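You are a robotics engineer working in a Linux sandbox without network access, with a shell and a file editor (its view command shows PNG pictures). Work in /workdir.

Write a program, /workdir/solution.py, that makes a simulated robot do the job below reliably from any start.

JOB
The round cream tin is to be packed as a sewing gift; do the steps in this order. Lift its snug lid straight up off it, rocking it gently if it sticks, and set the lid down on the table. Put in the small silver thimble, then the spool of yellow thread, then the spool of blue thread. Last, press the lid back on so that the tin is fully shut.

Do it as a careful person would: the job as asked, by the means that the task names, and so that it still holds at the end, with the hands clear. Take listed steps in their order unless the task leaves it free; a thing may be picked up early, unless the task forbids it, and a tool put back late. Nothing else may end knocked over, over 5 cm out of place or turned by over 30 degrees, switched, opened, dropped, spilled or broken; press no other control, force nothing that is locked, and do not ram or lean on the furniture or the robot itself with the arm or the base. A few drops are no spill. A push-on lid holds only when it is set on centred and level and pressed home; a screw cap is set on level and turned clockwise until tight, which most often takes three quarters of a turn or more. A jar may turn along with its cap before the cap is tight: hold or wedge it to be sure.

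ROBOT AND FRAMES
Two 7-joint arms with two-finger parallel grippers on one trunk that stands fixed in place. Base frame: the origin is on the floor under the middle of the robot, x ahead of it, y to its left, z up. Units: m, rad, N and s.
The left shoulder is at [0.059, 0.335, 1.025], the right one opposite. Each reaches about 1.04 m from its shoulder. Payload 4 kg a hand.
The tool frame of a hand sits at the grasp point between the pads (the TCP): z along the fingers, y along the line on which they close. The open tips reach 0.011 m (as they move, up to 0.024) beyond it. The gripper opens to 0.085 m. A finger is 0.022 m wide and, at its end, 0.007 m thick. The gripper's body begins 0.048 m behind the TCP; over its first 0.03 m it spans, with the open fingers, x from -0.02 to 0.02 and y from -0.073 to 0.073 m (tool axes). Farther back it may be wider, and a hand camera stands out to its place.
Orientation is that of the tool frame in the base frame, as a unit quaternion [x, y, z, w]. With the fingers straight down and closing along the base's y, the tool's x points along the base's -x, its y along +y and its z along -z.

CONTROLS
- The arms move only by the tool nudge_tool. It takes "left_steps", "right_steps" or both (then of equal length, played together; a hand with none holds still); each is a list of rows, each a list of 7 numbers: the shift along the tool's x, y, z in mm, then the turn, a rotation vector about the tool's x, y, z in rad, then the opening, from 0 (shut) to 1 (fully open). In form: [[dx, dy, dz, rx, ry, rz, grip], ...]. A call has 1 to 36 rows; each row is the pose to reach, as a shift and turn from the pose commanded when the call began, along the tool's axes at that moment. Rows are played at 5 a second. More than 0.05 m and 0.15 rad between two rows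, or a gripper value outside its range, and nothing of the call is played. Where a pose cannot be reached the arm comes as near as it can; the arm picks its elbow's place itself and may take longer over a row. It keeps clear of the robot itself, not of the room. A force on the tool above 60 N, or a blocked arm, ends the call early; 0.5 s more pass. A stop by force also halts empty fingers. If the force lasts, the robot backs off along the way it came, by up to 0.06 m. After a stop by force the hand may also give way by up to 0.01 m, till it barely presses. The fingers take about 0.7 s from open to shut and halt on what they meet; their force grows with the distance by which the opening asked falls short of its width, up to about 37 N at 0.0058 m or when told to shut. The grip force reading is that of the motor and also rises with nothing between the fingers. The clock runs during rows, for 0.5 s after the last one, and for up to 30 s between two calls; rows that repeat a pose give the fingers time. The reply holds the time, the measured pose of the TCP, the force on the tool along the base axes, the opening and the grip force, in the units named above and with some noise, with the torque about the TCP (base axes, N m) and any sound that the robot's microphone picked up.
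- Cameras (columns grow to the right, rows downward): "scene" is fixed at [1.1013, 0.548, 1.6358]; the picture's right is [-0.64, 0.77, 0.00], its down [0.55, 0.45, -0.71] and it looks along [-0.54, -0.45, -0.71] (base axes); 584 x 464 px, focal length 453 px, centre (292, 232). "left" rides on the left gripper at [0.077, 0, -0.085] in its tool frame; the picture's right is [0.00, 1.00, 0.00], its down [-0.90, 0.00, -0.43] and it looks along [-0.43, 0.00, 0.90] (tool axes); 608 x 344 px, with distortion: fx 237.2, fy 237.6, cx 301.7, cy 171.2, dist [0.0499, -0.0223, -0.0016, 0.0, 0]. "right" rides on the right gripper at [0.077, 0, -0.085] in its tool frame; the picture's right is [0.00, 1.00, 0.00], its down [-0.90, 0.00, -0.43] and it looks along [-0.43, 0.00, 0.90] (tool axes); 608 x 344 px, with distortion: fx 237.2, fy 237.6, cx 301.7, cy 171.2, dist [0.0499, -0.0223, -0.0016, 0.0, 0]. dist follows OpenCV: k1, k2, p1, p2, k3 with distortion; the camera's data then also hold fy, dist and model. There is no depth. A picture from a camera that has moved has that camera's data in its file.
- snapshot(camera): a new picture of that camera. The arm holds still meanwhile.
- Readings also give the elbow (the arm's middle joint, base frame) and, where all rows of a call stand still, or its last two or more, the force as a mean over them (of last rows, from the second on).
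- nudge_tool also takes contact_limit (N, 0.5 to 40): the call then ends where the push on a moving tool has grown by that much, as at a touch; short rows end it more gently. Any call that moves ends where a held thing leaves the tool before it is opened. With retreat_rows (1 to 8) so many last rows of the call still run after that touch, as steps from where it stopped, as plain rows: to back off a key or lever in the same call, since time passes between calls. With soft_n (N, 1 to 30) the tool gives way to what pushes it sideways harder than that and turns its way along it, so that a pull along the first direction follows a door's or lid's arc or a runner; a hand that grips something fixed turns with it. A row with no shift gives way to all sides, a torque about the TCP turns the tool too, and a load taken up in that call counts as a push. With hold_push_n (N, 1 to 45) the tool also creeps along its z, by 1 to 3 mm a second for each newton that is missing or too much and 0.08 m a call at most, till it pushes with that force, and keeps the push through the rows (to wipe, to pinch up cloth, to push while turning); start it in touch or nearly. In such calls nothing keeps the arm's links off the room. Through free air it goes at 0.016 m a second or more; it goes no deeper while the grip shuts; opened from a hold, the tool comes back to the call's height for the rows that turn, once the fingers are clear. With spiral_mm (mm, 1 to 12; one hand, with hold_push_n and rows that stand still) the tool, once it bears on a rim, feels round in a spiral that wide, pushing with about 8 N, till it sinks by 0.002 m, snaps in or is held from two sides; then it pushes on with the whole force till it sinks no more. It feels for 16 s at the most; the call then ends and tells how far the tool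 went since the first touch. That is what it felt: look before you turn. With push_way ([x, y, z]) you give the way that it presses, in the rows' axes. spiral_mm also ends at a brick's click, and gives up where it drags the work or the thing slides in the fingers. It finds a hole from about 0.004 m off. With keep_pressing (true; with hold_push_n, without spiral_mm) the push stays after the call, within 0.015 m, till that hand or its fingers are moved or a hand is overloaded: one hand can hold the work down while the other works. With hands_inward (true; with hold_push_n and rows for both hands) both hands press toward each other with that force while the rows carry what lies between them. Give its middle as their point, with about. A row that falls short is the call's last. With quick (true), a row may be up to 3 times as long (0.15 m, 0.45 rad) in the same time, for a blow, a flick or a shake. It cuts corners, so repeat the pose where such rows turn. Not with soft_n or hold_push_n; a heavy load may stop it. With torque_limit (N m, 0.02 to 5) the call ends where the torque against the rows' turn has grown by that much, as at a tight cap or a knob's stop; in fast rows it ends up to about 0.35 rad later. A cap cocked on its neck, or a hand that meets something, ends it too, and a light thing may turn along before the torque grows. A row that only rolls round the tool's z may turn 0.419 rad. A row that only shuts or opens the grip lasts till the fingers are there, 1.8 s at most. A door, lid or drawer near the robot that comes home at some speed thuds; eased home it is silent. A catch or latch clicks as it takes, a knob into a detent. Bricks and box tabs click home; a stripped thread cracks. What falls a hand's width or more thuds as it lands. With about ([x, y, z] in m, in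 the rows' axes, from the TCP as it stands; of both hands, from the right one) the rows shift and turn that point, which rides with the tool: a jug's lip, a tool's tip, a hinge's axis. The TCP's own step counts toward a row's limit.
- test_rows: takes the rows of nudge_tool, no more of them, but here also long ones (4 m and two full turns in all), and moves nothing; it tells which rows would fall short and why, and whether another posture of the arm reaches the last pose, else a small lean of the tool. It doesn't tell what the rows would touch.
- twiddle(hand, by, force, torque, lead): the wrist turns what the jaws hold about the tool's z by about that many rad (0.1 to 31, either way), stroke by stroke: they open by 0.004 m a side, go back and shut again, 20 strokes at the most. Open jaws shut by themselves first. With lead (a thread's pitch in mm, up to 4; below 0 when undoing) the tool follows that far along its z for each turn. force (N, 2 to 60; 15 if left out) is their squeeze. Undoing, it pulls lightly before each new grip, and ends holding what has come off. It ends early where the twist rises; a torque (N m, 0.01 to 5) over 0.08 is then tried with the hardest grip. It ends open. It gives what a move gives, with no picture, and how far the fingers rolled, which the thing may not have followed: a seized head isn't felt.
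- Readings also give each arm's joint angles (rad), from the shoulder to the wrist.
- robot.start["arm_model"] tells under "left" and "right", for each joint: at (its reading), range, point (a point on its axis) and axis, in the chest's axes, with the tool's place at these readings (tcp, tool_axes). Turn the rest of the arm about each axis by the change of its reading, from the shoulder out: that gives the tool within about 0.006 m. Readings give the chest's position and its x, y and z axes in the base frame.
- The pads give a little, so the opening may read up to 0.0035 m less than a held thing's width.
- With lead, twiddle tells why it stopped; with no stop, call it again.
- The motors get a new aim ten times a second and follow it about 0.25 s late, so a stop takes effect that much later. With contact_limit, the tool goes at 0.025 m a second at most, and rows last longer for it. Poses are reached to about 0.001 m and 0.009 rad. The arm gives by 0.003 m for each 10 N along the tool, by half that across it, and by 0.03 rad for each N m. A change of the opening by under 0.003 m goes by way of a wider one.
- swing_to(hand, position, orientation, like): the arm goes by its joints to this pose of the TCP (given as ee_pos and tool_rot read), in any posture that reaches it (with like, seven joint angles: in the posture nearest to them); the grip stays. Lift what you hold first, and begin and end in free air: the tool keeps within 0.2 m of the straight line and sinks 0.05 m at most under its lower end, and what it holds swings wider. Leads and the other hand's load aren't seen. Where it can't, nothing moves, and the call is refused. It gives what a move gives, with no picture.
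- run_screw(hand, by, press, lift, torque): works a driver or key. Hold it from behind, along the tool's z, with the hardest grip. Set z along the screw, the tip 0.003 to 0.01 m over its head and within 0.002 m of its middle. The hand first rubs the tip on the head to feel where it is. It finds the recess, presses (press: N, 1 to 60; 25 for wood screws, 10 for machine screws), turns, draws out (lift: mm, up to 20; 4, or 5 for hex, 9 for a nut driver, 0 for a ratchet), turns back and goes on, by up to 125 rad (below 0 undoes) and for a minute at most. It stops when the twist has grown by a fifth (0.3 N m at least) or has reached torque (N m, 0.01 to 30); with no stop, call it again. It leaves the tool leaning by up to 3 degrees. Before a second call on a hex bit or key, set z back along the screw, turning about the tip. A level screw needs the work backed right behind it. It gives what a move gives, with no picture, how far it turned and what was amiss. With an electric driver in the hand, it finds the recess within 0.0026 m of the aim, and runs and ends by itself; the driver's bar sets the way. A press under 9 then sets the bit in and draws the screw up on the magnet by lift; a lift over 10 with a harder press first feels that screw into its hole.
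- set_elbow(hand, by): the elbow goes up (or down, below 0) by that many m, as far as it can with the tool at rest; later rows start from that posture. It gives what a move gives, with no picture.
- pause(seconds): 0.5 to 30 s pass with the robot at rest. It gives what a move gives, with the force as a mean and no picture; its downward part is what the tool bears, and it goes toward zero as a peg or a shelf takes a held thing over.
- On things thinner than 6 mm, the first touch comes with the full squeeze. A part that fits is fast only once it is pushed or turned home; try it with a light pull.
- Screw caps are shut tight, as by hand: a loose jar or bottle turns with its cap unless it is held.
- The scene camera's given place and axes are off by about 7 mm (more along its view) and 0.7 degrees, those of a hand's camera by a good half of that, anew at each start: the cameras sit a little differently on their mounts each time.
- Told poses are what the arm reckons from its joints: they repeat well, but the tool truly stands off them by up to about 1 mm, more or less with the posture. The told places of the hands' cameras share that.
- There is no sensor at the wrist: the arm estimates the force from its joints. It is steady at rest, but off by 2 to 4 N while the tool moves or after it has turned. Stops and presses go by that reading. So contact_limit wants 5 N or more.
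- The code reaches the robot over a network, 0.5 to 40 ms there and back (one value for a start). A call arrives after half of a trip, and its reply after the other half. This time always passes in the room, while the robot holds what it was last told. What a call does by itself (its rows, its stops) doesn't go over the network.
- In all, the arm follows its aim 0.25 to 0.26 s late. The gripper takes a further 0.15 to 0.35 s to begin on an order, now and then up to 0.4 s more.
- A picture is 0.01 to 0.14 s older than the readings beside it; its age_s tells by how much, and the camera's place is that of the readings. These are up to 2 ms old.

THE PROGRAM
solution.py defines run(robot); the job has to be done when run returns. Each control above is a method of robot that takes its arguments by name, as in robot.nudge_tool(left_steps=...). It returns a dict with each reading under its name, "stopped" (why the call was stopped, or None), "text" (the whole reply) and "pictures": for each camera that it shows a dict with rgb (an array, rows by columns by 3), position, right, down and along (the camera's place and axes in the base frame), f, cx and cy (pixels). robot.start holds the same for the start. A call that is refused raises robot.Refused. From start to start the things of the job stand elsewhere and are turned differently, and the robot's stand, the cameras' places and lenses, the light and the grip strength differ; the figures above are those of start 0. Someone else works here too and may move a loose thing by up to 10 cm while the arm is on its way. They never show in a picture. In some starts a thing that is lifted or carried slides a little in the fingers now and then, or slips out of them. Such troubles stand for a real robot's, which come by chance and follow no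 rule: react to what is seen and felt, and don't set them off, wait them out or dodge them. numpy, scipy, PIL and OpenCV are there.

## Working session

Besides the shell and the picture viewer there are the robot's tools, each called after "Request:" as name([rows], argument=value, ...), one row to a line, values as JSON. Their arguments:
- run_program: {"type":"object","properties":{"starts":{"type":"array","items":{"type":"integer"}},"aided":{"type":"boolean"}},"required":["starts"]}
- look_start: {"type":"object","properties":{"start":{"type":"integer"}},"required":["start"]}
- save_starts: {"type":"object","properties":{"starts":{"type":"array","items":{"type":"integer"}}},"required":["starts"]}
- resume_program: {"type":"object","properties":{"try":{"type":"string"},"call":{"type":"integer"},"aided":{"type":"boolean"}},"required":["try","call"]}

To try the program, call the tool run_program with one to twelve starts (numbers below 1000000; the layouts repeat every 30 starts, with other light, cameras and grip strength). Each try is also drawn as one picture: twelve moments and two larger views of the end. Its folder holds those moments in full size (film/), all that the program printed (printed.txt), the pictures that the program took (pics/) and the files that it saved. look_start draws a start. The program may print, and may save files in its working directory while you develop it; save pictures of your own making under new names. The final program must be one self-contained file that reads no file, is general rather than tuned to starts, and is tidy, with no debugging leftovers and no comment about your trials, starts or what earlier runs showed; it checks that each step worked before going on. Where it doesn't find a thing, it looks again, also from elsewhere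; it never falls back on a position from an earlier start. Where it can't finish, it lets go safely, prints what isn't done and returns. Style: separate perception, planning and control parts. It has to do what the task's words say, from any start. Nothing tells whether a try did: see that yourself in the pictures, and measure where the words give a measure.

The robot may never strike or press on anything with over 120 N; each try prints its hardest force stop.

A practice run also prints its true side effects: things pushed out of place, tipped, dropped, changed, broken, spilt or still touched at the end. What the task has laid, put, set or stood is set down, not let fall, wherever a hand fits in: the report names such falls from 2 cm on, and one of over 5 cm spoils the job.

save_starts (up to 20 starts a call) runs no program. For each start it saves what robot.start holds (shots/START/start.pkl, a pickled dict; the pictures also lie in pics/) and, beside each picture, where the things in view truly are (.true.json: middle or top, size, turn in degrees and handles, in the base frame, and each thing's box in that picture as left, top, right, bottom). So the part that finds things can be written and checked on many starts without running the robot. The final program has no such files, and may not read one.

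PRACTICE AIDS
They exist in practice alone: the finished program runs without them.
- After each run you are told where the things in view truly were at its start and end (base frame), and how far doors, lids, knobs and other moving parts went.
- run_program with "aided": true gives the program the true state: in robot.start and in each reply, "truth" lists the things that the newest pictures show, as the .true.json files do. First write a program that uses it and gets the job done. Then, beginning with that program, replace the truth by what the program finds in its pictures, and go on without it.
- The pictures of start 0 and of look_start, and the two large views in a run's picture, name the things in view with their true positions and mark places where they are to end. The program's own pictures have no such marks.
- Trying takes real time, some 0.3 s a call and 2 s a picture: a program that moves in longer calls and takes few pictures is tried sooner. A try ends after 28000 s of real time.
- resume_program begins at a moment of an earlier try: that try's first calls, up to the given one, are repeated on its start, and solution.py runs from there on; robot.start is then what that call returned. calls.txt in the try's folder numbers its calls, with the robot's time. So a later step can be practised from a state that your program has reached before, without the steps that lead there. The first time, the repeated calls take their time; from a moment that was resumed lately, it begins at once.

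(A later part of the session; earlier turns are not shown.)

```bash
cd /workdir; ls; ls runs; wc -l src/*.py; cat runs/010_start2/trace.txt | cut -c1-220 | head -220
```

```text
__pycache__
all.py
dev
pics
runs
shots
solution.py
src
start0
v
003_start0
004_start0
005_start0
006_start0
007_start1
007_start22
008_start13
008_start17
008_start2
008_start21
008_start22
008_start3
008_start4
008_start5
009_start15
009_start16
009_start17
009_start2
009_start23
009_start26
009_start34
009_start5
010_start2
   96 src/00_common.py
  152 src/10_view.py
  115 src/11_round.py
  159 src/12_items.py
   73 src/13_room.py
  291 src/20_planning.py
  188 src/30_control.py
  356 src/40_job.py
 1430 total
  #1 2.9 cpu0.6 move<stand_by<overviews L [0.5113, 0.3497, 1.0435] F [-1.9, -0.9, 1.5] o 0.0851 q7 2.8    tin[0.64, 0.0, 0.822]/0 thimble[0.727, 0.284, 0.791]/0 spool[0.732, -0.335, 0.801]/0 spool[0.616, -0.318, 0.801]/0
  #2  snap 1 left overviews<scan_table<survey
  #3 5.0  move<stand_by<overviews R [0.5116, -0.3497, 1.0442] F [0.2, -2.0, 1.4] o 0.0851 q7 2.649   
  #4  snap 2 right overviews<scan_table<survey
sight thimble [([0.727, 0.284, 0.78], None, 0.64), ([0.727, 0.284, 0.78], None, 0.64), ([0.729, 0.283, 0.78], -0.2, 0.51)]
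sight thimble [([0.782, -0.09, 0.78], 4.7, 0.32), ([0.779, -0.311, 0.78], 4.6, 0.28), ([0.409, -0.686, 0.78], None, 0.26)]
sight yellow spool [([0.84, 0.322, 0.78], None, 0.31), ([0.841, 0.348, 0.78], 4.7, 0.29), ([0.826, 0.472, 0.78], 1.9, 0.23)]
sight yellow spool [([0.732, -0.334, 0.78], None, 1.05), ([0.732, -0.334, 0.78], None, 1.05), ([0.732, -0.334, 0.78], None, 1.05)]
sight blue spool []
sight blue spool [([0.617, -0.318, 0.78], None, 1.01), ([0.617, -0.322, 0.78], 1.6, 0.43)]
  #5 10.5 cpu2.6 move<look_down_on<look_at_lid R [0.6352, 0.0005, 0.9539] F [0.0, -2.1, 0.0] o 0.0851 q7 2.69    spool[0.97, 0.255, 0.801]/0
  #6  snap 3 right look_down_on<look_at_lid<set_lid_aside
ring lid Circle(centre=array([0.6392, 0.0002, 0.8662]), slope=array([0.0069, 0.0065]), support=0.9642857142857143)
  #7  snap 4 left set_lid_aside
  #8 12.1  move<take_lid<set_lid_aside R [0.6389, -0.0001, 0.9137] F [0.1, -4.4, 0.3] o 0.0403 q7 2.676   
  #9  snap 5 right take_lid<set_lid_aside
lid close Circle(centre=array([0.6392, 0.    , 0.8661]), slope=array([0.008 , 0.0041]), support=0.9605263157894737)
  #10 13.6  feel<pick<take_lid R [0.6394, -0.0, 0.8943] F [0.4, 2.6, 0.5] o 0.0403 q7 2.662   
  #11 14.7  set_fingers<pick<take_lid R [0.6394, -0.0, 0.8944] F [1.2, 2.3, -0.8] o 0.0213 q7 2.662   
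  #12 16.4  move<work_lid_loose<set_lid_aside R [0.6395, -0.0002, 0.9021] F [-0.6, 1.9, -3.3] o 0.0213 q7 2.669  ['heard: pop']  lid[0.64, 0.0, 0.876]/0
  #13  snap 6 left work_lid_loose<set_lid_aside
stayed 0.9535298 0.9142857142857143
  #14 18.6  move<work_lid_loose<set_lid_aside R [0.6396, -0.0008, 0.9139] F [-1.2, 2.0, -2.5] o 0.0213 q7 2.677    lid[0.64, -0.001, 0.887]/0
  #15 20.1  move<rise<carry_lid R [0.6399, -0.0002, 0.9309] F [-0.5, 1.4, -1.7] o 0.0213 q7 2.693    lid[0.64, 0.0, 0.904]/0
  #16 24.6  move<carry_lid<set_lid_aside R [0.6401, -0.483, 0.9311] F [-0.2, 3.2, -2.1] o 0.0213 q7 2.615    lid[0.641, -0.483, 0.905]/0
  #17 27.3  move<put_down<set_lid_aside R [0.6403, -0.4832, 0.8436] F [1.1, 2.2, -0.2] o 0.0213 q7 2.571    lid[0.641, -0.484, 0.817]/0
  #18 29.8  feel<put_down<set_lid_aside R [0.6407, -0.4827, 0.8233] F [-0.6, 1.2, 0.1] o 0.0213 q7 2.56 stopped in row 10 (right hand): TOUCH   lid[0.641, -0.483, 0.797]/0
  #19 31.1  set_fingers<put_down<set_lid_aside R [0.6407, -0.4827, 0.8233] F [-0.3, 0.2, -1.1] o 0.0448 q7 2.56   
  #20 33.1  move<rise<set_lid_aside R [0.6402, -0.4824, 0.9308] F [-0.6, -1.0, -0.7] o 0.0448 q7 2.616   
  #21 34.4  move<look_down_on<look_at_lid R [0.639, -0.4824, 0.9534] F [-0.7, -0.2, -1.4] o 0.0847 q7 2.628   
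  #22  snap 7 right look_down_on<look_at_lid<set_lid_aside
ring lid Circle(centre=array([ 0.6411, -0.4824,  0.796 ]), slope=array([ 0.0013, -0.0013]), support=1.0)
  #23 36.5  move<stand_by<use R [0.5151, -0.3489, 1.0432] F [-1.9, -0.6, -0.7] o 0.0847 q7 2.615   
  #24 39.5  move<look_down_on<look_into_tin L [0.6387, 0.0006, 0.9528] F [-2.2, 2.3, -1.5] o 0.0851 q7 2.777   
  #25  snap 8 left look_down_on<look_into_tin<pack
ring open tin Circle(centre=array([ 0.6399, -0.0012,  0.865 ]), slope=array([-0.0029,  0.0094]), support=0.9186046511627907)
  #26 42.0  move<home_in<pack L [0.7257, 0.2844, 0.9305] F [-1.2, 2.2, 1.4] o 0.0851 q7 2.784    button[0.65, 0.05, 0.786]/0 button[0.685, 0.03, 0.786]/0 button[0.605, 0.04, 0.786]/0 button[0.695, -0.01, 0.786]/0 button[
  #27  snap 9 left home_in<pack
sight thimble [([0.728, 0.284, 0.78], None, 0.61), ([0.722, 0.284, 0.78], 3.0, 0.39), ([0.785, 0.125, 0.78], 1.6, 0.31)]
sight yellow spool [([0.836, 0.349, 0.78], 1.7, 0.24), ([0.836, 0.341, 0.78], None, 0.23), ([0.836, 0.347, 0.78], 5.1, 0.22)]
sight blue spool []
  #28 44.8 cpu0.9 move<home_in<pack L [0.7269, 0.2838, 0.9303] F [-2.3, 2.2, 1.0] o 0.0381 q7 2.786    spool[1.03, 0.26, 0.801]/0
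  #29 46.8  move<home_in<pack L [0.727, 0.2846, 0.8349] F [-1.2, 2.9, 0.2] o 0.0381 q7 2.768   
  #30  snap 10 left home_in<pack
close Sighting(item=Item(kind=Kind(name='thimble', grip_height=0.014, profile=((0.0, 0.009), (0.0, 0.009), (0.019, 0.007), (0.022, 0.005))), foot=array([0.727 , 0.2834, 0.78  ]), heading=None), score=0.8180170266431739) 
slot [-0.018  0.009  0.018] Pose(point=array([0.6219, 0.0078, 0.798 ]), yaw=1.8316210441462242, pitch=0.0)
  #31 48.7  feel<pick<pack L [0.7267, 0.2842, 0.8073] F [-1.2, -1.8, 2.1] o 0.0381 q7 2.761   
  #32 50.0  set_fingers<pick<pack L [0.7267, 0.2842, 0.8072] F [-0.7, -2.0, 2.0] o 0.0171 q7 2.761    thimble[0.727, 0.284, 0.791]/1
  #33 52.1  move<rise<pack L [0.7262, 0.2837, 0.9303] F [1.3, -2.5, -1.2] o 0.0171 q7 2.794    thimble[0.727, 0.284, 0.915]/1
  #34 55.9  move<pack L [0.6212, 0.0079, 0.9302] F [1.7, -0.9, 6.1] o 0.0171 q7 0.784    thimble[0.621, 0.008, 0.914]/1
  #35  snap 11 left pack
rim with item Circle(centre=array([0.6392, 0.0012, 0.8657]), slope=array([ 0.0021, -0.0117]), support=0.9193548387096774)
  #36 58.8  move<put_down<pack L [0.6213, 0.0087, 0.8309] F [0.6, -2.1, 7.7] o 0.0171 q7 0.778    thimble[0.621, 0.009, 0.815]/1
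  #37 61.3  feel<put_down<pack L [0.6217, 0.0082, 0.8108] F [0.4, 1.1, 0.4] o 0.0171 q7 0.777 stopped in row 10 (left hand): TOUCH   thimble[0.622, 0.008, 0.795]/1
  #38 62.5  set_fingers<put_down<pack L [0.6212, 0.0082, 0.8108] F [1.6, 1.7, -0.8] o 0.0269 q7 0.777    thimble[0.621, 0.009, 0.795]/0
  #39 65.8  move<rise<pack L [0.6214, 0.0083, 0.9313] F [0.1, -0.2, -2.3] o 0.0269 q7 0.778   
  #40 70.3  move<look_down_on<look_into_tin L [0.6396, -0.0017, 0.9537] F [0.1, 1.2, -9.6] o 0.0847 q7 2.779   
  #41  snap 12 left look_down_on<look_into_tin<note_arrival
ring open tin Circle(centre=array([ 0.6397, -0.001 ,  0.8647]), slope=array([-0.0035,  0.0109]), support=0.9310344827586207)
newcomer thimble [([0.621, 0.008, 0.784], None, 0.94), ([0.621, 0.009, 0.784], None, 0.94), ([0.621, 0.011, 0.784], -0.2, 0.55)]
  #42 73.6  move<stand_by<use L [0.5161, 0.3483, 1.0446] F [-0.4, -0.4, -6.6] o 0.0847 q7 2.793   
  #43 76.6  move<look_down_on<look_into_tin R [0.6403, -0.0014, 0.9522] F [-2.2, -2.3, -0.3] o 0.0847 q7 2.693   
  #44  snap 13 right look_down_on<look_into_tin<pack
ring open tin Circle(centre=array([ 0.6397, -0.0005,  0.8639]), slope=array([-0.0039,  0.0095]), support=0.9659090909090909)
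  #45 79.3  move<home_in<pack R [0.7318, -0.3355, 0.9304] F [-2.1, -0.1, -1.0] o 0.0847 q7 2.71   
  #46  snap 14 right home_in<pack
sight yellow spool [([0.732, -0.334, 0.78], None, 1.03), ([0.73, -0.333, 0.78], -0.1, 0.39)]
sight blue spool []
  #47 81.6  move<home_in<pack R [0.7318, -0.3353, 0.9307] F [-1.5, -0.3, -0.5] o 0.0476 q7 2.71   
  #48 83.3  move<home_in<pack R [0.7316, -0.3358, 0.8553] F [-1.7, 0.8, -0.3] o 0.0476 q7 2.653   
  #49  snap 15 right home_in<pack
close Sighting(item=Item(kind=Kind(name='yellow spool', grip_height=0.02, profile=((0.0, 0.014), (0.005, 0.0115), (0.038, 0.0115), (0.042, 0.014))), foot=array([ 0.7318, -0.3337,  0.78  ]), heading=None), score=0.9777863
slot [-0.018 -0.027  0.024] Pose(point=array([ 0.6217, -0.0275,  0.804 ]), yaw=-1.8580857648819173, pitch=0.0)
  #50 85.8  feel<pick<pack R [0.7315, -0.3356, 0.8129] F [1.6, 0.6, -1.2] o 0.0476 q7 2.634   
  #51 87.1  set_fingers<pick<pack R [0.7316, -0.3354, 0.8139] F [1.9, 0.1, -0.5] o 0.0273 q7 2.634    spool[0.732, -0.336, 0.802]/0
  #52 89.0  move<rise<pack R [0.7314, -0.3343, 0.9304] F [-1.3, -0.8, -1.8] o 0.0273 q7 2.705    spool[0.732, -0.334, 0.918]/0
  #53 92.8  move<pack R [0.6221, -0.028, 0.9294] F [1.4, 1.0, -1.2] o 0.0273 q7 0.646    spool[0.622, -0.029, 0.917]/0
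  #54  snap 16 right pack
rim with item Circle(centre=array([ 0.6425, -0.0013,  0.8653]), slope=array([-0.0111,  0.0298]), support=0.8360655737704918)
  #55 95.5  move<put_down<pack R [0.6221, -0.0289, 0.8361] F [0.4, -0.9, -0.8] o 0.0273 q7 0.62    spool[0.622, -0.029, 0.824]/0
  #56 97.9  feel<put_down<pack R [0.6224, -0.0284, 0.818] F [1.3, 0.3, 1.9] o 0.0273 q7 0.616 stopped in row 9 (right hand): TOUCH   spool[0.623, -0.029, 0.806]/0
  #57 98.8  set_fingers<put_down<pack R [0.6224, -0.0284, 0.818] F [0.7, 0.5, 1.6] o 0.0367 q7 0.616    spool[0.622, -0.029, 0.805]/0
  #58 101.9  move<rise<pack R [0.6227, -0.0286, 0.9311] F [-1.9, 1.0, -0.2] o 0.0367 q7 0.653   
  #59 106.4  move<look_down_on<look_into_tin R [0.6396, -0.0001, 0.9532] F [-0.1, -1.4, -0.2] o 0.0851 q7 2.702   
  #60  snap 17 right look_down_on<look_into_tin<note_arrival
ring open tin Circle(centre=array([ 0.6398, -0.0003,  0.8638]), slope=array([-0.0028,  0.0102]), support=0.9545454545454546)
newcomer yellow spool [([0.623, -0.028, 0.784], None, 0.9), ([0.623, -0.028, 0.784], None, 0.89), ([0.623, -0.028, 0.784], None, 0.89)]
  #61 109.8 cpu0.6 move<home_in<pack R [0.6152, -0.3177, 0.9323] F [-1.1, 0.6, -0.1] o 0.0851 q7 2.55   
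  #62  snap 18 right home_in<pack
sight blue spool [([0.616, -0.318, 0.78], None, 1.08), ([0.623, -0.317, 0.78], 3.2, 0.33)]
  #63 111.8  move<home_in<pack R [0.6152, -0.3177, 0.9324] F [-1.4, 0.4, 0.7] o 0.0483 q7 2.55   
  #64 113.5  move<home_in<pack R [0.615, -0.3187, 0.8569] F [-1.3, 0.1, 0.7] o 0.0483 q7 2.508   
  #65  snap 19 right home_in<pack
close Sighting(item=Item(kind=Kind(name='blue spool', grip_height=0.02, profile=((0.0, 0.014), (0.005, 0.0115), (0.038, 0.0115), (0.042, 0.014))), foot=array([ 0.6161, -0.3172,  0.78  ]), heading=None), score=1.184058823
slot [0.018 0.    0.024] Pose(point=array([ 0.6578, -0.0003,  0.804 ]), yaw=0.2461248570391517, pitch=0.0)
  #66 115.9  feel<pick<pack R [0.6148, -0.3177, 0.8146] F [-0.6, 0.1, 0.3] o 0.0483 q7 2.48   
  #67 117.5  set_fingers<pick<pack R [0.6148, -0.3178, 0.8146] F [-1.5, 0.1, 0.3] o 0.0273 q7 2.48   
  #68 119.4  move<rise<pack R [0.6149, -0.3168, 0.9319] F [0.6, 0.6, -0.1] o 0.0273 q7 2.552    spool[0.616, -0.317, 0.919]/0
  #69 122.7  move<pack R [0.6569, -0.0003, 0.9307] F [1.4, -0.8, -2.0] o 0.0273 q7 2.726    spool[0.658, 0.0, 0.918]/0
  #70  snap 20 right pack
rim with item Circle(centre=array([ 0.6398, -0.0003,  0.8641]), slope=array([-0.    ,  0.0093]), support=0.8787878787878788)
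  #71 125.5  move<put_down<pack R [0.6577, -0.0009, 0.8374] F [1.9, -1.3, 0.4] o 0.0273 q7 2.669    spool[0.659, -0.001, 0.824]/0
  #72 128.0  feel<put_down<pack R [0.6588, -0.0004, 0.8185] F [-1.3, 0.9, -0.5] o 0.0273 q7 2.663 stopped in row 10 (right hand): TOUCH   spool[0.66, 0.0, 0.806]/0
  #73 129.1  set_fingers<put_down<pack R [0.6578, -0.001, 0.8184] F [-1.0, 0.4, -1.4] o 0.0367 q7 2.66    spool[0.659, -0.001, 0.805]/0
  #74 132.2  move<rise<pack R [0.6581, -0.0002, 0.9308] F [0.1, -0.6, -1.1] o 0.0367 q7 2.74   
  #75 133.6  move<look_down_on<look_into_tin R [0.6386, 0.0002, 0.9538] F [-1.5, -0.4, -1.4] o 0.0851 q7 2.709   
  #76  snap 21 right look_down_on<look_into_tin<note_arrival
ring open tin Circle(centre=array([ 0.6396, -0.0002,  0.8639]), slope=array([-0.0041,  0.0093]), support=0.9545454545454546)
newcomer blue spool [([0.658, 0.0, 0.784], None, 0.93), ([0.658, 0.0, 0.784], None, 0.93), ([0.658, -0.0, 0.784], None, 0.93)]
  #77 135.4 cpu0.6 move<look_down_on<look_into_tin R [0.6387, 0.0001, 0.9537] F [-1.1, 0.0, -2.1] o 0.0851 q7 2.71   
  #78  snap 22 right look_down_on<look_into_tin<seat_lid
ring open tin Circle(centre=array([ 0.6397, -0.0003,  0.8639]), slope=array([-0.004 ,  0.0094]), support=0.9659090909090909)
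  #79  snap 23 left seat_lid<close_tin
  #80 138.8  move<look_down_on<look_at_lid R [0.6383, -0.4824, 0.9557] F [-0.9, 0.6, -0.8] o 0.0851 q7 2.651   
  #81  snap 24 right look_down_on<look_at_lid<seat_lid
ring lid Circle(centre=array([ 0.641 , -0.4825,  0.7963]), slope=array([ 0.0025, -0.0017]), support=1.0)
  #82 140.8  move<take_lid<seat_lid R [0.6387, -0.4822, 0.8446] F [-1.6, 1.0, 0.5] o 0.0399 q7 2.587   
  #83  snap 25 right take_lid<seat_lid<close_tin
lid close Circle(centre=array([ 0.6412, -0.4825,  0.7955]), slope=array([ 0.0032, -0.0025]), support=1.0)
  #84 142.3  feel<pick<take_lid R [0.6386, -0.4824, 0.8255] F [1.9, 0.4, -1.0] o 0.0399 q7 2.578   
  #85 143.6  set_fingers<pick<take_lid R [0.6386, -0.4824, 0.8257] F [0.8, 1.8, -0.2] o 0.0206 q7 2.58    lid[0.641, -0.484, 0.797]/0
  #86 146.5  move<rise<carry_lid R [0.6385, -0.4827, 0.9329] F [1.1, 1.7, -1.5] o 0.0203 q7 2.63    lid[0.641, -0.484, 0.904]/0
  #87 151.1  move<carry_lid<seat_lid R [0.6378, -0.0002, 0.9308] F [2.0, -0.5, -0.4] o 0.0203 q7 2.688    lid[0.641, 0.0, 0.902]/0
  #88  snap 26 left seat_lid<close_tin
stayed 0.94715047 0.9214285714285714
  #89  snap 27 right centre_lid<seat_lid<close_tin
held lid Circle(centre=array([0.64  , 0.0003, 0.9002]), slope=array([0.0051, 0.0012]), support=0.9855072463768116) [ 0.5243 -0.47  ] [ -0.2934  -0.6465 -34.2881]
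  #90 152.7  move<centre_lid<seat_lid R [0.6386, -0.0009, 0.9185] F [1.9, 0.4, -1.9] o 0.0203 q7 2.679    lid[0.641, -0.001, 0.89]/0
  #91  snap 28 right centre_lid<seat_lid<close_tin
held lid Circle(centre=array([ 0.6406, -0.0006,  0.8882]), slope=array([0.0052, 0.001 ]), support=1.0) [ 0.5304 -0.4856] [ -0.956    0.329  -22.2624]
  #92 154.0  move<centre_lid<seat_lid R [0.6374, -0.0008, 0.9182] F [1.3, -0.3, -3.0] o 0.0203 q7 2.676    lid[0.64, 0.0, 0.89]/0
  #93  snap 29 right centre_lid<seat_lid<close_tin
held lid Circle(centre=array([ 0.6396, -0.0001,  0.8878]), slope=array([0.0057, 0.0013]), support=1.0) [ 0.5592 -0.4639] [  0.0288  -0.196  -21.8625]
  #94 155.8  feel<seat_lid<close_tin R [0.6374, -0.0008, 0.8996] F [-0.6, 0.1, 1.0] o 0.0203 q7 2.663    lid[0.64, 0.0, 0.871]/0
  #95 156.9  set_fingers<seat_lid<close_tin R [0.6375, -0.0005, 0.9006] F [-0.4, -0.3, 1.4] o 0.0364 q7 2.663    lid[0.64, 0.0, 0.869]/0
  #96 159.5  feel<press_lid<close_tin R [0.6372, -0.0008, 0.8921] F [0.1, -1.5, 2.6] o 0.0353 q7 2.66 stopped in row 10 (right hand): TOUCH ['heard: snap']  spool[0.623, -0.029, 0.805]/0 spool[0.659, 0.0, 0.805]/0
  #97 160.8  move<press_lid<close_tin R [0.6402, 0.0007, 0.901] F [-1.4, 0.9, -1.1] o 0.0353 q7 2.67   
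  #98 162.1  move<rise<press_lid R [0.6405, 0.0005, 0.9302] F [-1.4, 1.7, -0.1] o 0.0353 q7 2.695   
  #99 163.4  move<look_down_on<look_at_lid R [0.6398, 0.0005, 0.953] F [0.2, 1.8, 0.0] o 0.0851 q7 2.712   
  #100  snap 30 right look_down_on<look_at_lid<close_tin
ring lid Circle(centre=array([0.6392, 0.0001, 0.8662]), slope=array([0.0056, 0.0061]), support=0.9885057471264368)
  #101 166.4  move<stand_by<withdraw R [0.516, -0.3481, 1.0444] F [0.9, 0.7, 0.6] o 0.0851 q7 2.662   
The tin is packed and shut.
```

```bash
cd /workdir; cat src/00_common.py src/20_planning.py
```

```text
"""Pack the sewing tin: lid off, thimble and two spools in, lid pressed home."""

from functools import partial
from itertools import chain
from typing import NamedTuple, Optional

import cv2
import numpy as np
from scipy import ndimage
from scipy.optimize import least_squares, minimize
from scipy.spatial.transform import Rotation

# =============================================================================
# Dimensions (m, rad)
# =============================================================================

UP = np.array([0.0, 0.0, 1.0])
TABLE_Z = 0.78

TIN_RADIUS = 0.098
TIN_RIM_Z = TABLE_Z + 0.085
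TIN_FLOOR_Z = TABLE_Z + 0.004
BUTTON_RADIUS = 0.011
BUTTON_HEIGHT = 0.004

# A lid's place is the middle of its lower edge; its heights count from there.
LID_RADIUS = 0.101
LID_HOME_Z = TABLE_Z + 0.071
LID_EDGE = 0.016
LID_HEIGHT = 0.018
KNOB_RADIUS = 0.011
KNOB_WAIST = 0.029
KNOB_TOP = 0.034

SIDES = ("left", "right")
OTHER_SIDE = {"left": "right", "right": "left"}
OUTWARD = {"left": 1.0, "right": -1.0}
SHOULDER = {side: np.array([0.06, 0.333 * OUTWARD[side], 1.025]) for side in SIDES}
ARM_LENGTH = 0.724          # shoulder to wrist, the elbow still slightly bent
HAND_LENGTH = 0.3235        # wrist to pinch point
PINCH_DEPTH = 0.014         # TCP to pinch point
TIP_DEPTH = 0.010           # pinch point to finger tips
FINGER_HALF_WIDTH = 0.011
FULL_OPENING = 0.085


class Kind(NamedTuple):
    """A small round thing that goes into the tin."""
    name: str
    grip_height: float
    profile: tuple          # (height, radius) of its base, of both ends of its body, and of its top

    @property
    def radius(self):
        return self.profile[0][1]

    @property
    def length(self):
        return self.profile[-1][0]


SPOOL_PROFILE = ((0.0, 0.014), (0.005, 0.0115), (0.038, 0.0115), (0.042, 0.014))
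THIMBLE = Kind("thimble", 0.014, ((0.0, 0.009), (0.0, 0.009), (0.019, 0.007), (0.022, 0.005)))
YELLOW_SPOOL = Kind("yellow spool", 0.020, SPOOL_PROFILE)
BLUE_SPOOL = Kind("blue spool", 0.020, SPOOL_PROFILE)
PACKING_ORDER = (THIMBLE, YELLOW_SPOOL, BLUE_SPOOL)


class Item(NamedTuple):
    """Where such a thing rests: the point under its middle and, if it lies, the way it points."""
    kind: Kind
    foot: np.ndarray
    heading: Optional[float] = None


class Setback(Exception):
    """A step went wrong; it may be tried again."""


def at_height(places, z):
    flat = np.asarray(places, float)[..., :2]
    return np.concatenate([flat, np.full(flat.shape[:-1] + (1,), z)], axis=-1)


def flat_distance(a, b):
    gap = np.asarray(a)[..., :2] - np.asarray(b)[..., :2]
    return np.hypot(gap[..., 0], gap[..., 1])


def unit(vectors):
    return vectors / (np.linalg.norm(vectors, axis=-1, keepdims=True) + 1e-12)


def tip_reach(opening):
    """How far the finger tips stand beyond the TCP at this opening."""
    return np.sqrt(0.057 ** 2 - (opening / 2 - 0.006) ** 2) - 0.033

# =============================================================================
# Planning
# =============================================================================

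FINGERS_DOWN = Rotation.from_quat([0.0, 1.0, 0.0, 0.0])
TWIST_MARGIN = np.radians(12)
TWISTS = np.radians(np.arange(15, 271, 15))
PITCHES = np.radians([0, 7, -7, 14, -14, -21, -28, -35])
AMPLE_ROOM = 0.014
CARRY_Z = TIN_RIM_Z + 0.052
PEER_Z = TIN_RIM_Z + 0.075
LOOKOUT_Z = TABLE_Z + 0.25


class Pose(NamedTuple):
    """A hand's pinch point, its turn about the vertical, and its lean about the closing line."""
    point: np.ndarray
    yaw: float
    pitch: float = 0.0

    def at(self, point):
        return self._replace(point=np.asarray(point, float))

    def at_z(self, z):
        return self.at(at_height(self.point, z))

    def raised(self, by):
        return self.at(self.point + by * UP)


class Obstacle(NamedTuple):
    """An upright cylinder, solid or only its wall."""
    centre: np.ndarray
    radius: float
    top: float
    hollow: bool = False

    def distance(self, points):
        across = flat_distance(points, self.centre) - self.radius
        if self.hollow:
            across = np.abs(across) - 0.002
        above = points[..., 2] - self.top
        outside = np.hypot(np.maximum(across, 0), np.maximum(above, 0))
        return outside + np.minimum(np.maximum(across, above), 0)


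def tin_obstacles(tin):
    return [Obstacle(tin, TIN_RADIUS - 0.002, TIN_RIM_Z, hollow=True)]


def lid_obstacles(lid):
    return [Obstacle(lid, LID_RADIUS, lid[2] + LID_HEIGHT), Obstacle(lid, KNOB_RADIUS, lid[2] + KNOB_TOP)]


def item_obstacles(item):
    kind = item.kind
    if item.heading is None:
        return [Obstacle(item.foot, kind.radius, item.foot[2] + kind.length)]
    along = kind.length / 4 * np.array([np.cos(item.heading), np.sin(item.heading), 0.0])
    return [Obstacle(item.foot + end * along, 1.2 * kind.radius, item.foot[2] + 2 * kind.radius)
            for end in (-1, 1)]


def button_obstacles(buttons):
    return [Obstacle(button, BUTTON_RADIUS, TIN_FLOOR_Z + BUTTON_HEIGHT) for button in buttons]


def clutter_obstacles(cells):
    return [Obstacle(cell, 0.004, TABLE_Z + 0.022) for cell in cells]


def hand_rotation(yaw, pitch):
    yaw, pitch = np.broadcast_arrays(yaw, pitch)
    return Rotation.from_euler("ZY", np.stack([yaw, -pitch], axis=-1)) * FINGERS_DOWN


def bearing(side, point):
    way = np.asarray(point)[..., :2] - SHOULDER[side][:2]
    return np.arctan2(way[..., 1], way[..., 0])


def yaw_for(side, point, twist):
    """The wrist's range lies to one side of the arm's own bearing; twist counts into it."""
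    return bearing(side, point) + OUTWARD[side] * twist


def twist_of(side, point, yaw):
    return (OUTWARD[side] * (yaw - bearing(side, point))) % (2 * np.pi)


def within_reach(side, point, rotation):
    wrist = point - rotation.apply(HAND_LENGTH * UP)
    return np.linalg.norm(wrist - SHOULDER[side], axis=-1) <= ARM_LENGTH


def tool_frame(side, pose):
    """TCP and rotation for a pose; beyond the arm's reach the hand leans out as little as will do."""
    way = bearing(side, pose.point)
    leans = np.radians(np.arange(0, 50, 0.25))[:, None] * [np.sin(way), -np.cos(way), 0.0]
    rotations = Rotation.from_rotvec(leans) * hand_rotation(pose.yaw, pose.pitch)
    reaches = within_reach(side, pose.point, rotations)
    rotation = rotations[int(np.argmax(reaches)) if reaches.any() else -1]
    return pose.point - rotation.apply(PINCH_DEPTH * UP), rotation


def hand_spheres(opening):
    """Spheres (x, y, z, radius) that wrap the hand, in tool axes from the pinch point."""
    gap, tip = opening / 2, tip_reach(opening) - PINCH_DEPTH
    quarter = [(0.007, gap + 0.004, tip - 0.004, 0.0045), (0.003, gap + 0.007, tip - 0.015, 0.009),
               (0.003, gap + 0.007, tip - 0.027, 0.009), (0.003, gap + 0.007, tip - 0.039, 0.009),
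               (0.006, gap + 0.010, tip - 0.053, 0.014), (0.003, gap + 0.028, tip - 0.057, 0.012),
               (0.003, 0.75 * gap + 0.036, tip - 0.070, 0.012), (0.003, 0.5 * gap + 0.045, tip - 0.084, 0.012),
               (0.003, 0.064, -0.100, 0.012), (0.000, 0.020, -0.082, 0.021)]
    fingers = [(sx * x, sy * y, z, r) for x, y, z, r in quarter for sx in (-1, 1) for sy in (-1, 1)]
    body, plug, camera = (0, 0, -0.135, 0.047), (-0.045, 0, -0.135, 0.022), (0.083, 0, -0.112, 0.024)
    return np.array(fingers + [body, plug, camera])


def placed_spheres(points, rotations, opening):
    spheres = hand_spheres(opening)
    centres = np.einsum("nij,sj->nsi", rotations.as_matrix(), spheres[:, :3])
    return centres + np.reshape(points, (-1, 1, 3)), spheres[:, 3]


def hand_room(points, rotations, opening, obstacles):
    """The least gap between the hand and the obstacles at each pose, capped at what is ample."""
    centres, radii = placed_spheres(points, rotations, opening)
    room = np.full(len(centres), AMPLE_ROOM)
    for obstacle in obstacles:
        room = np.minimum(room, (obstacle.distance(centres) - radii).min(axis=1))
    return room


def lowest_pinch(pitch):
    """The pinch point's height over a surface when the finger tips just touch it."""
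    return TIP_DEPTH * np.cos(pitch) + FINGER_HALF_WIDTH * abs(np.sin(pitch))


def grip_height(item, pitch):
    wanted = item.kind.grip_height if item.heading is None else item.kind.radius
    return max(wanted, lowest_pinch(pitch) + 0.003)


def approach_opening(kind):
    return 2 * kind.radius + 0.020


def release_opening(kind):
    return 2 * kind.radius + 0.009


def best_grasp(side, item, pitch, obstacles, clutter):
    """The roomiest grasp of an item at one pitch, as (merit, pose); clutter may be flat, so it only sways the choice."""
    if item.heading is None:
        twists = TWISTS
    else:
        twists = twist_of(side, item.foot, item.heading + np.array([0, np.pi]))
        twists = np.clip(twists, TWIST_MARGIN, 2 * np.pi - TWIST_MARGIN)
    point = item.foot + grip_height(item, pitch) * UP
    yaws = yaw_for(side, point, twists)
    rotations = hand_rotation(yaws, pitch)
    merit = hand_room(point, rotations, approach_opening(item.kind), obstacles) - 0.0005 * twists
    merit[~within_reach(side, point + 0.05 * UP, rotations)] = -np.inf
    best = np.argmax(merit + 0.4 * hand_room(point, rotations, approach_opening(item.kind), clutter))
    return merit[best], Pose(point, yaws[best], pitch)


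class SlotTable:
    """For spots on the tin's floor and turns of the hand: the room there is to set one item down."""

    def __init__(self, side, item, pitch, spots, obstacles):
        self.item, self.pitch, self.spots = item, pitch, spots
        self.radius = item.kind.radius if item.heading is None else 0.6 * item.kind.length
        self.points = np.repeat(spots, len(TWISTS), axis=0) + grip_height(item, pitch) * UP
        twists = np.tile(TWISTS, len(spots))
        self.yaws = yaw_for(side, self.points, twists)
        self.rotations = hand_rotation(self.yaws, pitch)
        room = hand_room(self.points, self.rotations, release_opening(item.kind), obstacles)
        over_rim = self.points * [1, 1, 0] + TIN_RIM_Z * UP
        room[~within_reach(side, over_rim, self.rotations)] = -np.inf
        self.room = (room - 0.0003 * twists).reshape(len(spots), -1)
        for obstacle in obstacles:
            gap = obstacle.distance(spots) - self.radius
            self.room = np.minimum(self.room, gap[:, None])

    def room_beside(self, earlier):
        """Room by [the earlier item's spot, this one's spot, twist]."""
        centres, radii = placed_spheres(self.points, self.rotations, release_opening(self.item.kind))
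        top = TIN_FLOOR_Z + earlier.item.kind.length
        low = (centres[..., 2] - radii).min(axis=0) < top + AMPLE_ROOM
        rooms = []
        for spot in self.spots:
            neighbour = Obstacle(spot, earlier.radius, top)
            fingers = (neighbour.distance(centres[:, low]) - radii[low]).min(axis=1).reshape(self.room.shape)
            rooms.append(np.minimum(fingers, (neighbour.distance(self.spots) - self.radius)[:, None]))
        return np.array(rooms, np.float32)

    def pose(self, spot):
        index = spot * len(TWISTS) + int(np.argmax(self.room[spot]))
        return Pose(self.points[index], self.yaws[index], self.pitch)


def floor_spots(tin):
    steps = np.arange(-0.054, 0.055, 0.009)
    return np.array([(tin[0] + x, tin[1] + y, TIN_FLOOR_Z) for x in steps for y in steps if np.hypot(x, y) < 0.055])


def plan_grasp(item, tin, obstacles, sides, clutter=()):
    """The arm and grasp with which an item can both be taken and be set down in the tin, or None."""
    best_merit, best = -0.004, None
    for side in sides:
        for pitch in PITCHES:
            toll = 0.01 * abs(pitch) + 0.1 * max(OUTWARD[side] * (tin[1] - item.foot[1]), 0)
            merit, grasp = best_grasp(side, item, pitch, obstacles, clutter)
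            if merit - toll > best_merit:
                slots = SlotTable(side, item, pitch, floor_spots(tin), tin_obstacles(tin))
                merit = min(merit, np.sort(slots.room.max(axis=1))[-len(slots.spots) // 4] + 0.004)
                if merit - toll > best_merit:
                    best_merit, best = merit - toll, (side, grasp)
    return best


def plan_slot(side, item, pitch, tin, obstacles, later):
    """The pose in which to set a held item down so that those to come, (side, item, pitch), fit too."""
    spots = floor_spots(tin)
    gaps = np.min([obstacle.distance(spots) for obstacle in obstacles], axis=0)
    spots = spots[np.argsort(-gaps)[:60]]
    tables = [SlotTable(*job, spots, obstacles) for job in [(side, item, pitch)] + list(later)]

    def along(values, *axes):
        return np.expand_dims(values, [axis for axis in range(len(tables)) if axis not in axes])

    merit = 0.0
    for turn, table in enumerate(tables):
        room = along(table.room.astype(np.float32), turn)
        for before in range(turn):
            room = np.minimum(room, along(table.room_beside(tables[before]), before, turn))
        merit = merit - np.exp(-np.maximum(room.max(axis=-1), -0.02 if turn else -0.1) / 0.003)
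    return tables[0].pose(np.unravel_index(np.argmax(merit), merit.shape)[0])


def knob_grasp(side, lid, pitch):
    height = max(KNOB_WAIST, LID_HEIGHT + lowest_pinch(pitch) + 0.0015)
    return Pose(lid + height * UP, yaw_for(side, lid, TWISTS[0]), pitch)


def knob_pitch(side, places):
    """The least pitch with which this arm can carry the lid level over all these places, or None."""
    for pitch in np.radians(np.arange(0, 31, 3)):
        grasps = [knob_grasp(side, place, pitch).at_z(CARRY_Z + 0.01) for place in places]
        if all(within_reach(side, grasp.point, hand_rotation(grasp.yaw, pitch)) for grasp in grasps):
            return pitch
    return None


def nearest_side(*places):
    return min(SIDES, key=lambda side: flat_distance(np.array(places), SHOULDER[side]).max())


def plan_parking(spots, margins, tin, lid, items):
    """The spot of bare table for the lid, well clear of the tin and the items, or None."""
    room = np.minimum(margins, flat_distance(spots, tin) - LID_RADIUS - TIN_RADIUS - 0.015)
    # The table's near edge can be faint against the floor, so the lid stays about as far in as the tin.
    room = np.minimum(room, spots[:, 0] - tin[0] + 0.055)
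    for item in items:
        room = np.minimum(room, flat_distance(spots, item.foot) - LID_RADIUS - 0.035)
    stretch = np.min([np.maximum(flat_distance(spots, SHOULDER[side]), flat_distance(lid, SHOULDER[side]))
                      for side in SIDES], axis=0)
    merit = np.minimum(room, 0.03) - 0.02 * flat_distance(spots, tin) - 0.2 * np.maximum(stretch - 0.66, 0)
    usable = (room > 0) & (stretch < 0.8)
    return spots[usable][np.argmax(merit[usable])] if usable.any() else None


def peering_pose(side, place, pitch=0.0):
    return knob_grasp(side, at_height(place, TABLE_Z), pitch).at_z(PEER_Z)


def lookout_pose(side, tin, ahead=-0.12, aside=0.35):
    """A pose high beside the tin from which the hand's camera overlooks the table; the plain one is out of the way."""
    point = at_height(tin[:2] + [ahead, OUTWARD[side] * aside], LOOKOUT_Z)
    return Pose(point, OUTWARD[side] * max(OUTWARD[side] * yaw_for(side, point, TWIST_MARGIN), 0.0), 0.25)


def further_lookouts(tin):
    return [(side, lookout_pose(side, tin, ahead, aside))
            for ahead, aside in ((-0.02, 0.12), (-0.06, 0.55), (-0.14, -0.03)) for side in SIDES]


def reachable(place):
    return place[0] > 0.25 and flat_distance(place, SHOULDER[nearest_side(place)]) < 0.85
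```

```bash
cd /workdir; cat src/30_control.py; cat dev/logger.py dev/build.sh
```

```text
# =============================================================================
# Control: one hand
# =============================================================================

ROW_TIME = 0.2
MAX_ROWS = 36
FAST, STEADY, SLOW, PROBE, CREEP = 0.22, 0.15, 0.06, 0.025, 0.015
TURN_SPEED = 0.65
TOUCH_FORCE = 6.0
PLAIN_POSTURE = [-0.3, 0.5, -0.4, 1.6, 0.2, 1.1, 2.5]


class Rig:
    """The robot, its latest readings, and what the lid's sounds have told."""

    def __init__(self, robot):
        self.robot = robot
        self.reading = robot.start
        self.lid_fast = True

    def call(self, control, **arguments):
        try:
            return getattr(self.robot, control)(**arguments)
        except self.robot.Refused as refusal:
            raise Setback(f"{control} was refused: {refusal}") from refusal

    def act(self, control, **arguments):
        """Run a control that moves or waits; gives why it ended early, or None."""
        self.reading = self.call(control, **arguments)
        heard = " ".join(line for line in self.reading["text"].splitlines() if line.startswith("heard"))
        if "pop" in heard or "snap" in heard:
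            self.lid_fast = heard.rfind("snap") > heard.rfind("pop")
        return self.reading["stopped"] or ("a pose is out of reach" if "out of reach" in self.reading["text"] else None)

    def picture(self, camera):
        if self.reading is self.robot.start:
            return self.reading["pictures"][camera]
        return self.call("snapshot", camera=camera)["pictures"][camera]


class Hand:
    """Moves one hand through poses. Rows count from the commanded pose, so that is tracked here."""

    def __init__(self, rig, side):
        self.rig, self.side = rig, side
        self.aim = (self.tcp, self.rotation)
        self.grip = min(self.opening / FULL_OPENING, 1.0)
        facing = self.rotation.apply([-1.0, 0.0, 0.0])
        twist = twist_of(side, self.point, np.arctan2(facing[1], facing[0]))
        self.pose = Pose(self.point, yaw_for(side, self.point, (twist + 1.0) % (2 * np.pi) - 1.0))
        self.taken_at = None
        self.mount = (0.0, np.zeros(4))

    def read(self, name):
        return self.rig.reading[f"{self.side}_{name}"]

    @property
    def tcp(self):
        return np.array(self.read("ee_pos"))

    @property
    def rotation(self):
        return Rotation.from_quat(self.read("tool_rot"))

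    @property
    def point(self):
        return self.tcp + self.rotation.apply(PINCH_DEPTH * UP)

    @property
    def opening(self):
        return self.read("opening")

    @property
    def holding(self):
        return self.grip == 0 and self.opening > 0.006

    def view(self):
        picture, tool = self.rig.picture(self.side), Tool(self.tcp, self.rotation, self.opening)
        if self.mount[0] < 2.0 and self.opening > 0.05:
            self.mount = max(self.mount, find_mount_error(picture, tool), key=lambda mount: mount[0])
        return hand_view(picture, tool, self.mount[1])

    def nudge(self, rows, **options):
        return self.rig.act("nudge_tool", **{f"{self.side}_steps": rows}, **options)

    def path_to(self, goal, speed, eased):
        start = self.pose
        swing = abs(goal.yaw - start.yaw) + abs(goal.pitch - start.pitch)
        duration = max(np.linalg.norm(goal.point - start.point) / speed, swing / TURN_SPEED)
        fewest = int(duration / ROW_TIME) + 1 + 2 * eased
        for count in range(fewest, fewest + 60):
            rows = np.arange(count)
            pace = np.minimum(np.minimum(rows + 0.7, count - rows - 0.3), 2.4) if eased else np.ones(count)
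            shares = np.cumsum(pace) / pace.sum()
            path = [Pose(*(a + share * (b - a) for a, b in zip(start, goal))) for share in shares]
            frames = [self.aim] + [tool_frame(self.side, pose) for pose in path]
            if all(np.linalg.norm(b[0] - a[0]) < 0.048 and (a[1].inv() * b[1]).magnitude() < 0.145
                   for a, b in zip(frames, frames[1:])):
                break
        return path + [goal] * eased

    def play(self, path, **options):
        """Go through poses; gives why the hand stopped on the way, or None."""
        for first in range(0, len(path), MAX_ROWS):
            poses = path[first:first + MAX_ROWS]
            frames = [tool_frame(self.side, pose) for pose in poses]
            origin, back = self.aim[0], self.aim[1].inv()
            rows = [np.r_[1000 * back.apply(tcp - origin), (back * rotation).as_rotvec(), self.grip].tolist()
                    for tcp, rotation in frames]
            stop = self.nudge(rows, **options)
            if stop:
                misses = [np.linalg.norm(tcp - self.tcp) + 0.1 * (rotation.inv() * self.rotation).magnitude()
                          for tcp, rotation in frames]
                turning = (back * frames[-1][1]).magnitude() > 0.01 or (back * self.rotation).magnitude() > 0.03
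                self.aim = (self.tcp, self.rotation if turning else frames[-1][1])
                self.pose = poses[np.argmin(misses)].at(self.point)
                return stop
            self.aim, self.pose = frames[-1], poses[-1]
        return None

    def check(self, stop):
        if self.taken_at is not None and not self.holding:
            self.taken_at = None
            raise Setback("it slipped from the fingers")
        if stop:
            raise Setback(stop)

    def move(self, goal, speed=FAST, opening=None):
        if opening is not None:
            self.grip = opening / FULL_OPENING
        self.check(self.play(self.path_to(goal, speed, eased=True)))

    def feel(self, goal, speed=CREEP, force=TOUCH_FORCE):
        """Creep toward a pose; True if the hand met something before it got there."""
        stop = self.play(self.path_to(goal, speed, eased=False), contact_limit=force)
        touched = stop is not None and "force" in stop
        self.check(None if touched else stop)
        return touched

    def set_fingers(self, opening):
        self.grip, self.taken_at = opening / FULL_OPENING, None
        self.nudge([[0.0] * 6 + [self.grip]])

    def pick(self, grasp, width):
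        """Come down on a thing and grip it; it has to be about as wide as expected."""
        if self.feel(grasp, PROBE) and self.point[2] > grasp.point[2] + 0.004:
            raise Setback("the fingers met something on the way down")
        opening = self.opening
        self.set_fingers(0.0)
        if not width - 0.0065 < self.opening < width + 0.0015:
            self.set_fingers(opening)
            raise Setback("the fingers did not close on it")
        self.taken_at = grasp

    def put_down(self, pose, opening):
        """Lower what is held until it bears on something, and let go."""
        self.move(pose.at_z(min(pose.point[2] + 0.02, self.pose.point[2])), SLOW)
        if not self.feel(pose.raised(-0.012)):
            raise Setback("nothing bears it where it was to be set down")
        self.set_fingers(opening)

    def rise(self, speed=SLOW):
        if self.pose.point[2] < CARRY_Z - 0.001:
            self.move(self.pose.at_z(CARRY_Z), speed)

    def rock(self):
        """Tip what is held a little to all four sides."""
        tips = [(0, 1), (0, -1), (0, 0), (1, 0), (-1, 0), (0, 0)]
        self.check(self.nudge([[0.0, 0.0, 0.0, 0.035 * x, 0.05 * y, 0.0, self.grip] for x, y in tips for _ in range(2)]))

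    def back_off(self):
        """Put back whatever is still held, and rise clear."""
        self.rise()
        if self.taken_at is not None:
            self.move(self.taken_at.at_z(CARRY_Z), STEADY)
            self.put_down(self.taken_at, self.opening + 0.014)
            self.rise()

    def untangle(self):
        """If the shoulder or the wrist is turned over, near a joint's end, swing into the plain posture."""
        joints = self.read("joint angles")
        if min(joints[5], joints[6]) < 0 or max(abs(joints[0]), abs(joints[2])) > 1.8:
            tcp, rotation = tool_frame(self.side, self.pose)
            self.rig.act("swing_to", hand=self.side, position=tcp.tolist(),
                         orientation=rotation.as_quat().tolist(), like=PLAIN_POSTURE)
            self.aim = (self.tcp, self.rotation)

import json as _json, sys as _sys, time as _time
import builtins as _b
_lines=[]; np.set_printoptions(precision=4,suppress=True,linewidth=200,legacy='1.25')
def _dbg(*a): _lines.append(' '.join(str(x) for x in a))
def print(*a): _dbg(*a); _b.print(*a)
class _Logged:
    def __init__(s,robot):
        s._r=robot; s.start=robot.start; s.Refused=robot.Refused; s.log=[]; s.last=robot.start; s.truth=robot.start.get('truth',[]); s.n=0; s.known={}; s.cpu=_time.process_time()
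        s.note(robot.start,'start',None)
    def where(s):
        f=_sys._getframe(2); names=[]
        while f and f.f_code.co_name not in('run','_run'):
            if f.f_code.co_name not in ('act','nudge','play','<genexpr>','picture','call','<listcomp>','<dictcomp>','follow','look','note','view','persist','check'): names.append(f.f_code.co_name)
            f=f.f_back
        return '<'.join(names[:3])
    def note(s,r,name,cam):
        s.log.append(dict(n=s.n,call=name,cam=cam,tag=s.where(),truth=r.get('truth'),reading={k:v for k,v in s.last.items() if k.startswith(('left_','right_','time'))}))
    def __getattr__(s,name):
        def call(**kw):
            cpu=_time.process_time()-s.cpu
            r=getattr(s._r,name)(**kw); s.n+=1
            s.truth=r.get('truth',s.truth)
            if 'time' in r:
                s.last=r
                ch=''
                for t in r.get('truth',[]):
                    if t['name'] in('lid','button tin','thimble','thread spool','button'):
                        key=(t['name'],tuple(t['centre']),t.get('tilt'))
                        if key not in s.known: s.known[key]=1; ch+=' %s%s/%s'%(t['name'].split()[-1],t['centre'],t.get('tilt'))
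                for k in ('left','right'):
                    if k+'_steps' in kw:
                        extra=[x for x in r['text'].split('\n') if not x.startswith(('left_','right_','left joints','right joints','chest','time','stopped'))]
                        _dbg('  #%d'%s.n,r['time'],('cpu%.1f'%cpu if cpu>0.5 else ''),s.where(),k[0].upper(),r[k+'_ee_pos'],'F',r[k+'_force'],'o',r[k+'_opening'],'q7',r[k+'_joint angles'][6],(r['stopped'] or '').replace('the force on the tool changed by as much as was asked','TOUCH').split(';')[0],extra or '',ch)
            elif name=='snapshot':
                s.note(r,name,kw['camera']); _dbg('  #%d'%s.n,('cpu%.1f'%cpu if cpu>0.5 else ''),'snap',len(s.log)-1,kw['camera'],s.log[-1]['tag'])
            s.cpu=_time.process_time()
            return r
        return call
_run=run
def run(robot):
    r=_Logged(robot)
    try: _run(r)
    finally: _json.dump(r.log,open('log.json','w')); open('trace.txt','w').write('\n'.join(_lines)+'\n')
cd /workdir
if [ "$1" = final ]; then cat src/*.py | grep -v '^ *_dbg(' > solution.py; else cat src/*.py dev/logger.py > solution.py; fi
python -m py_compile solution.py && wc -l solution.py
```

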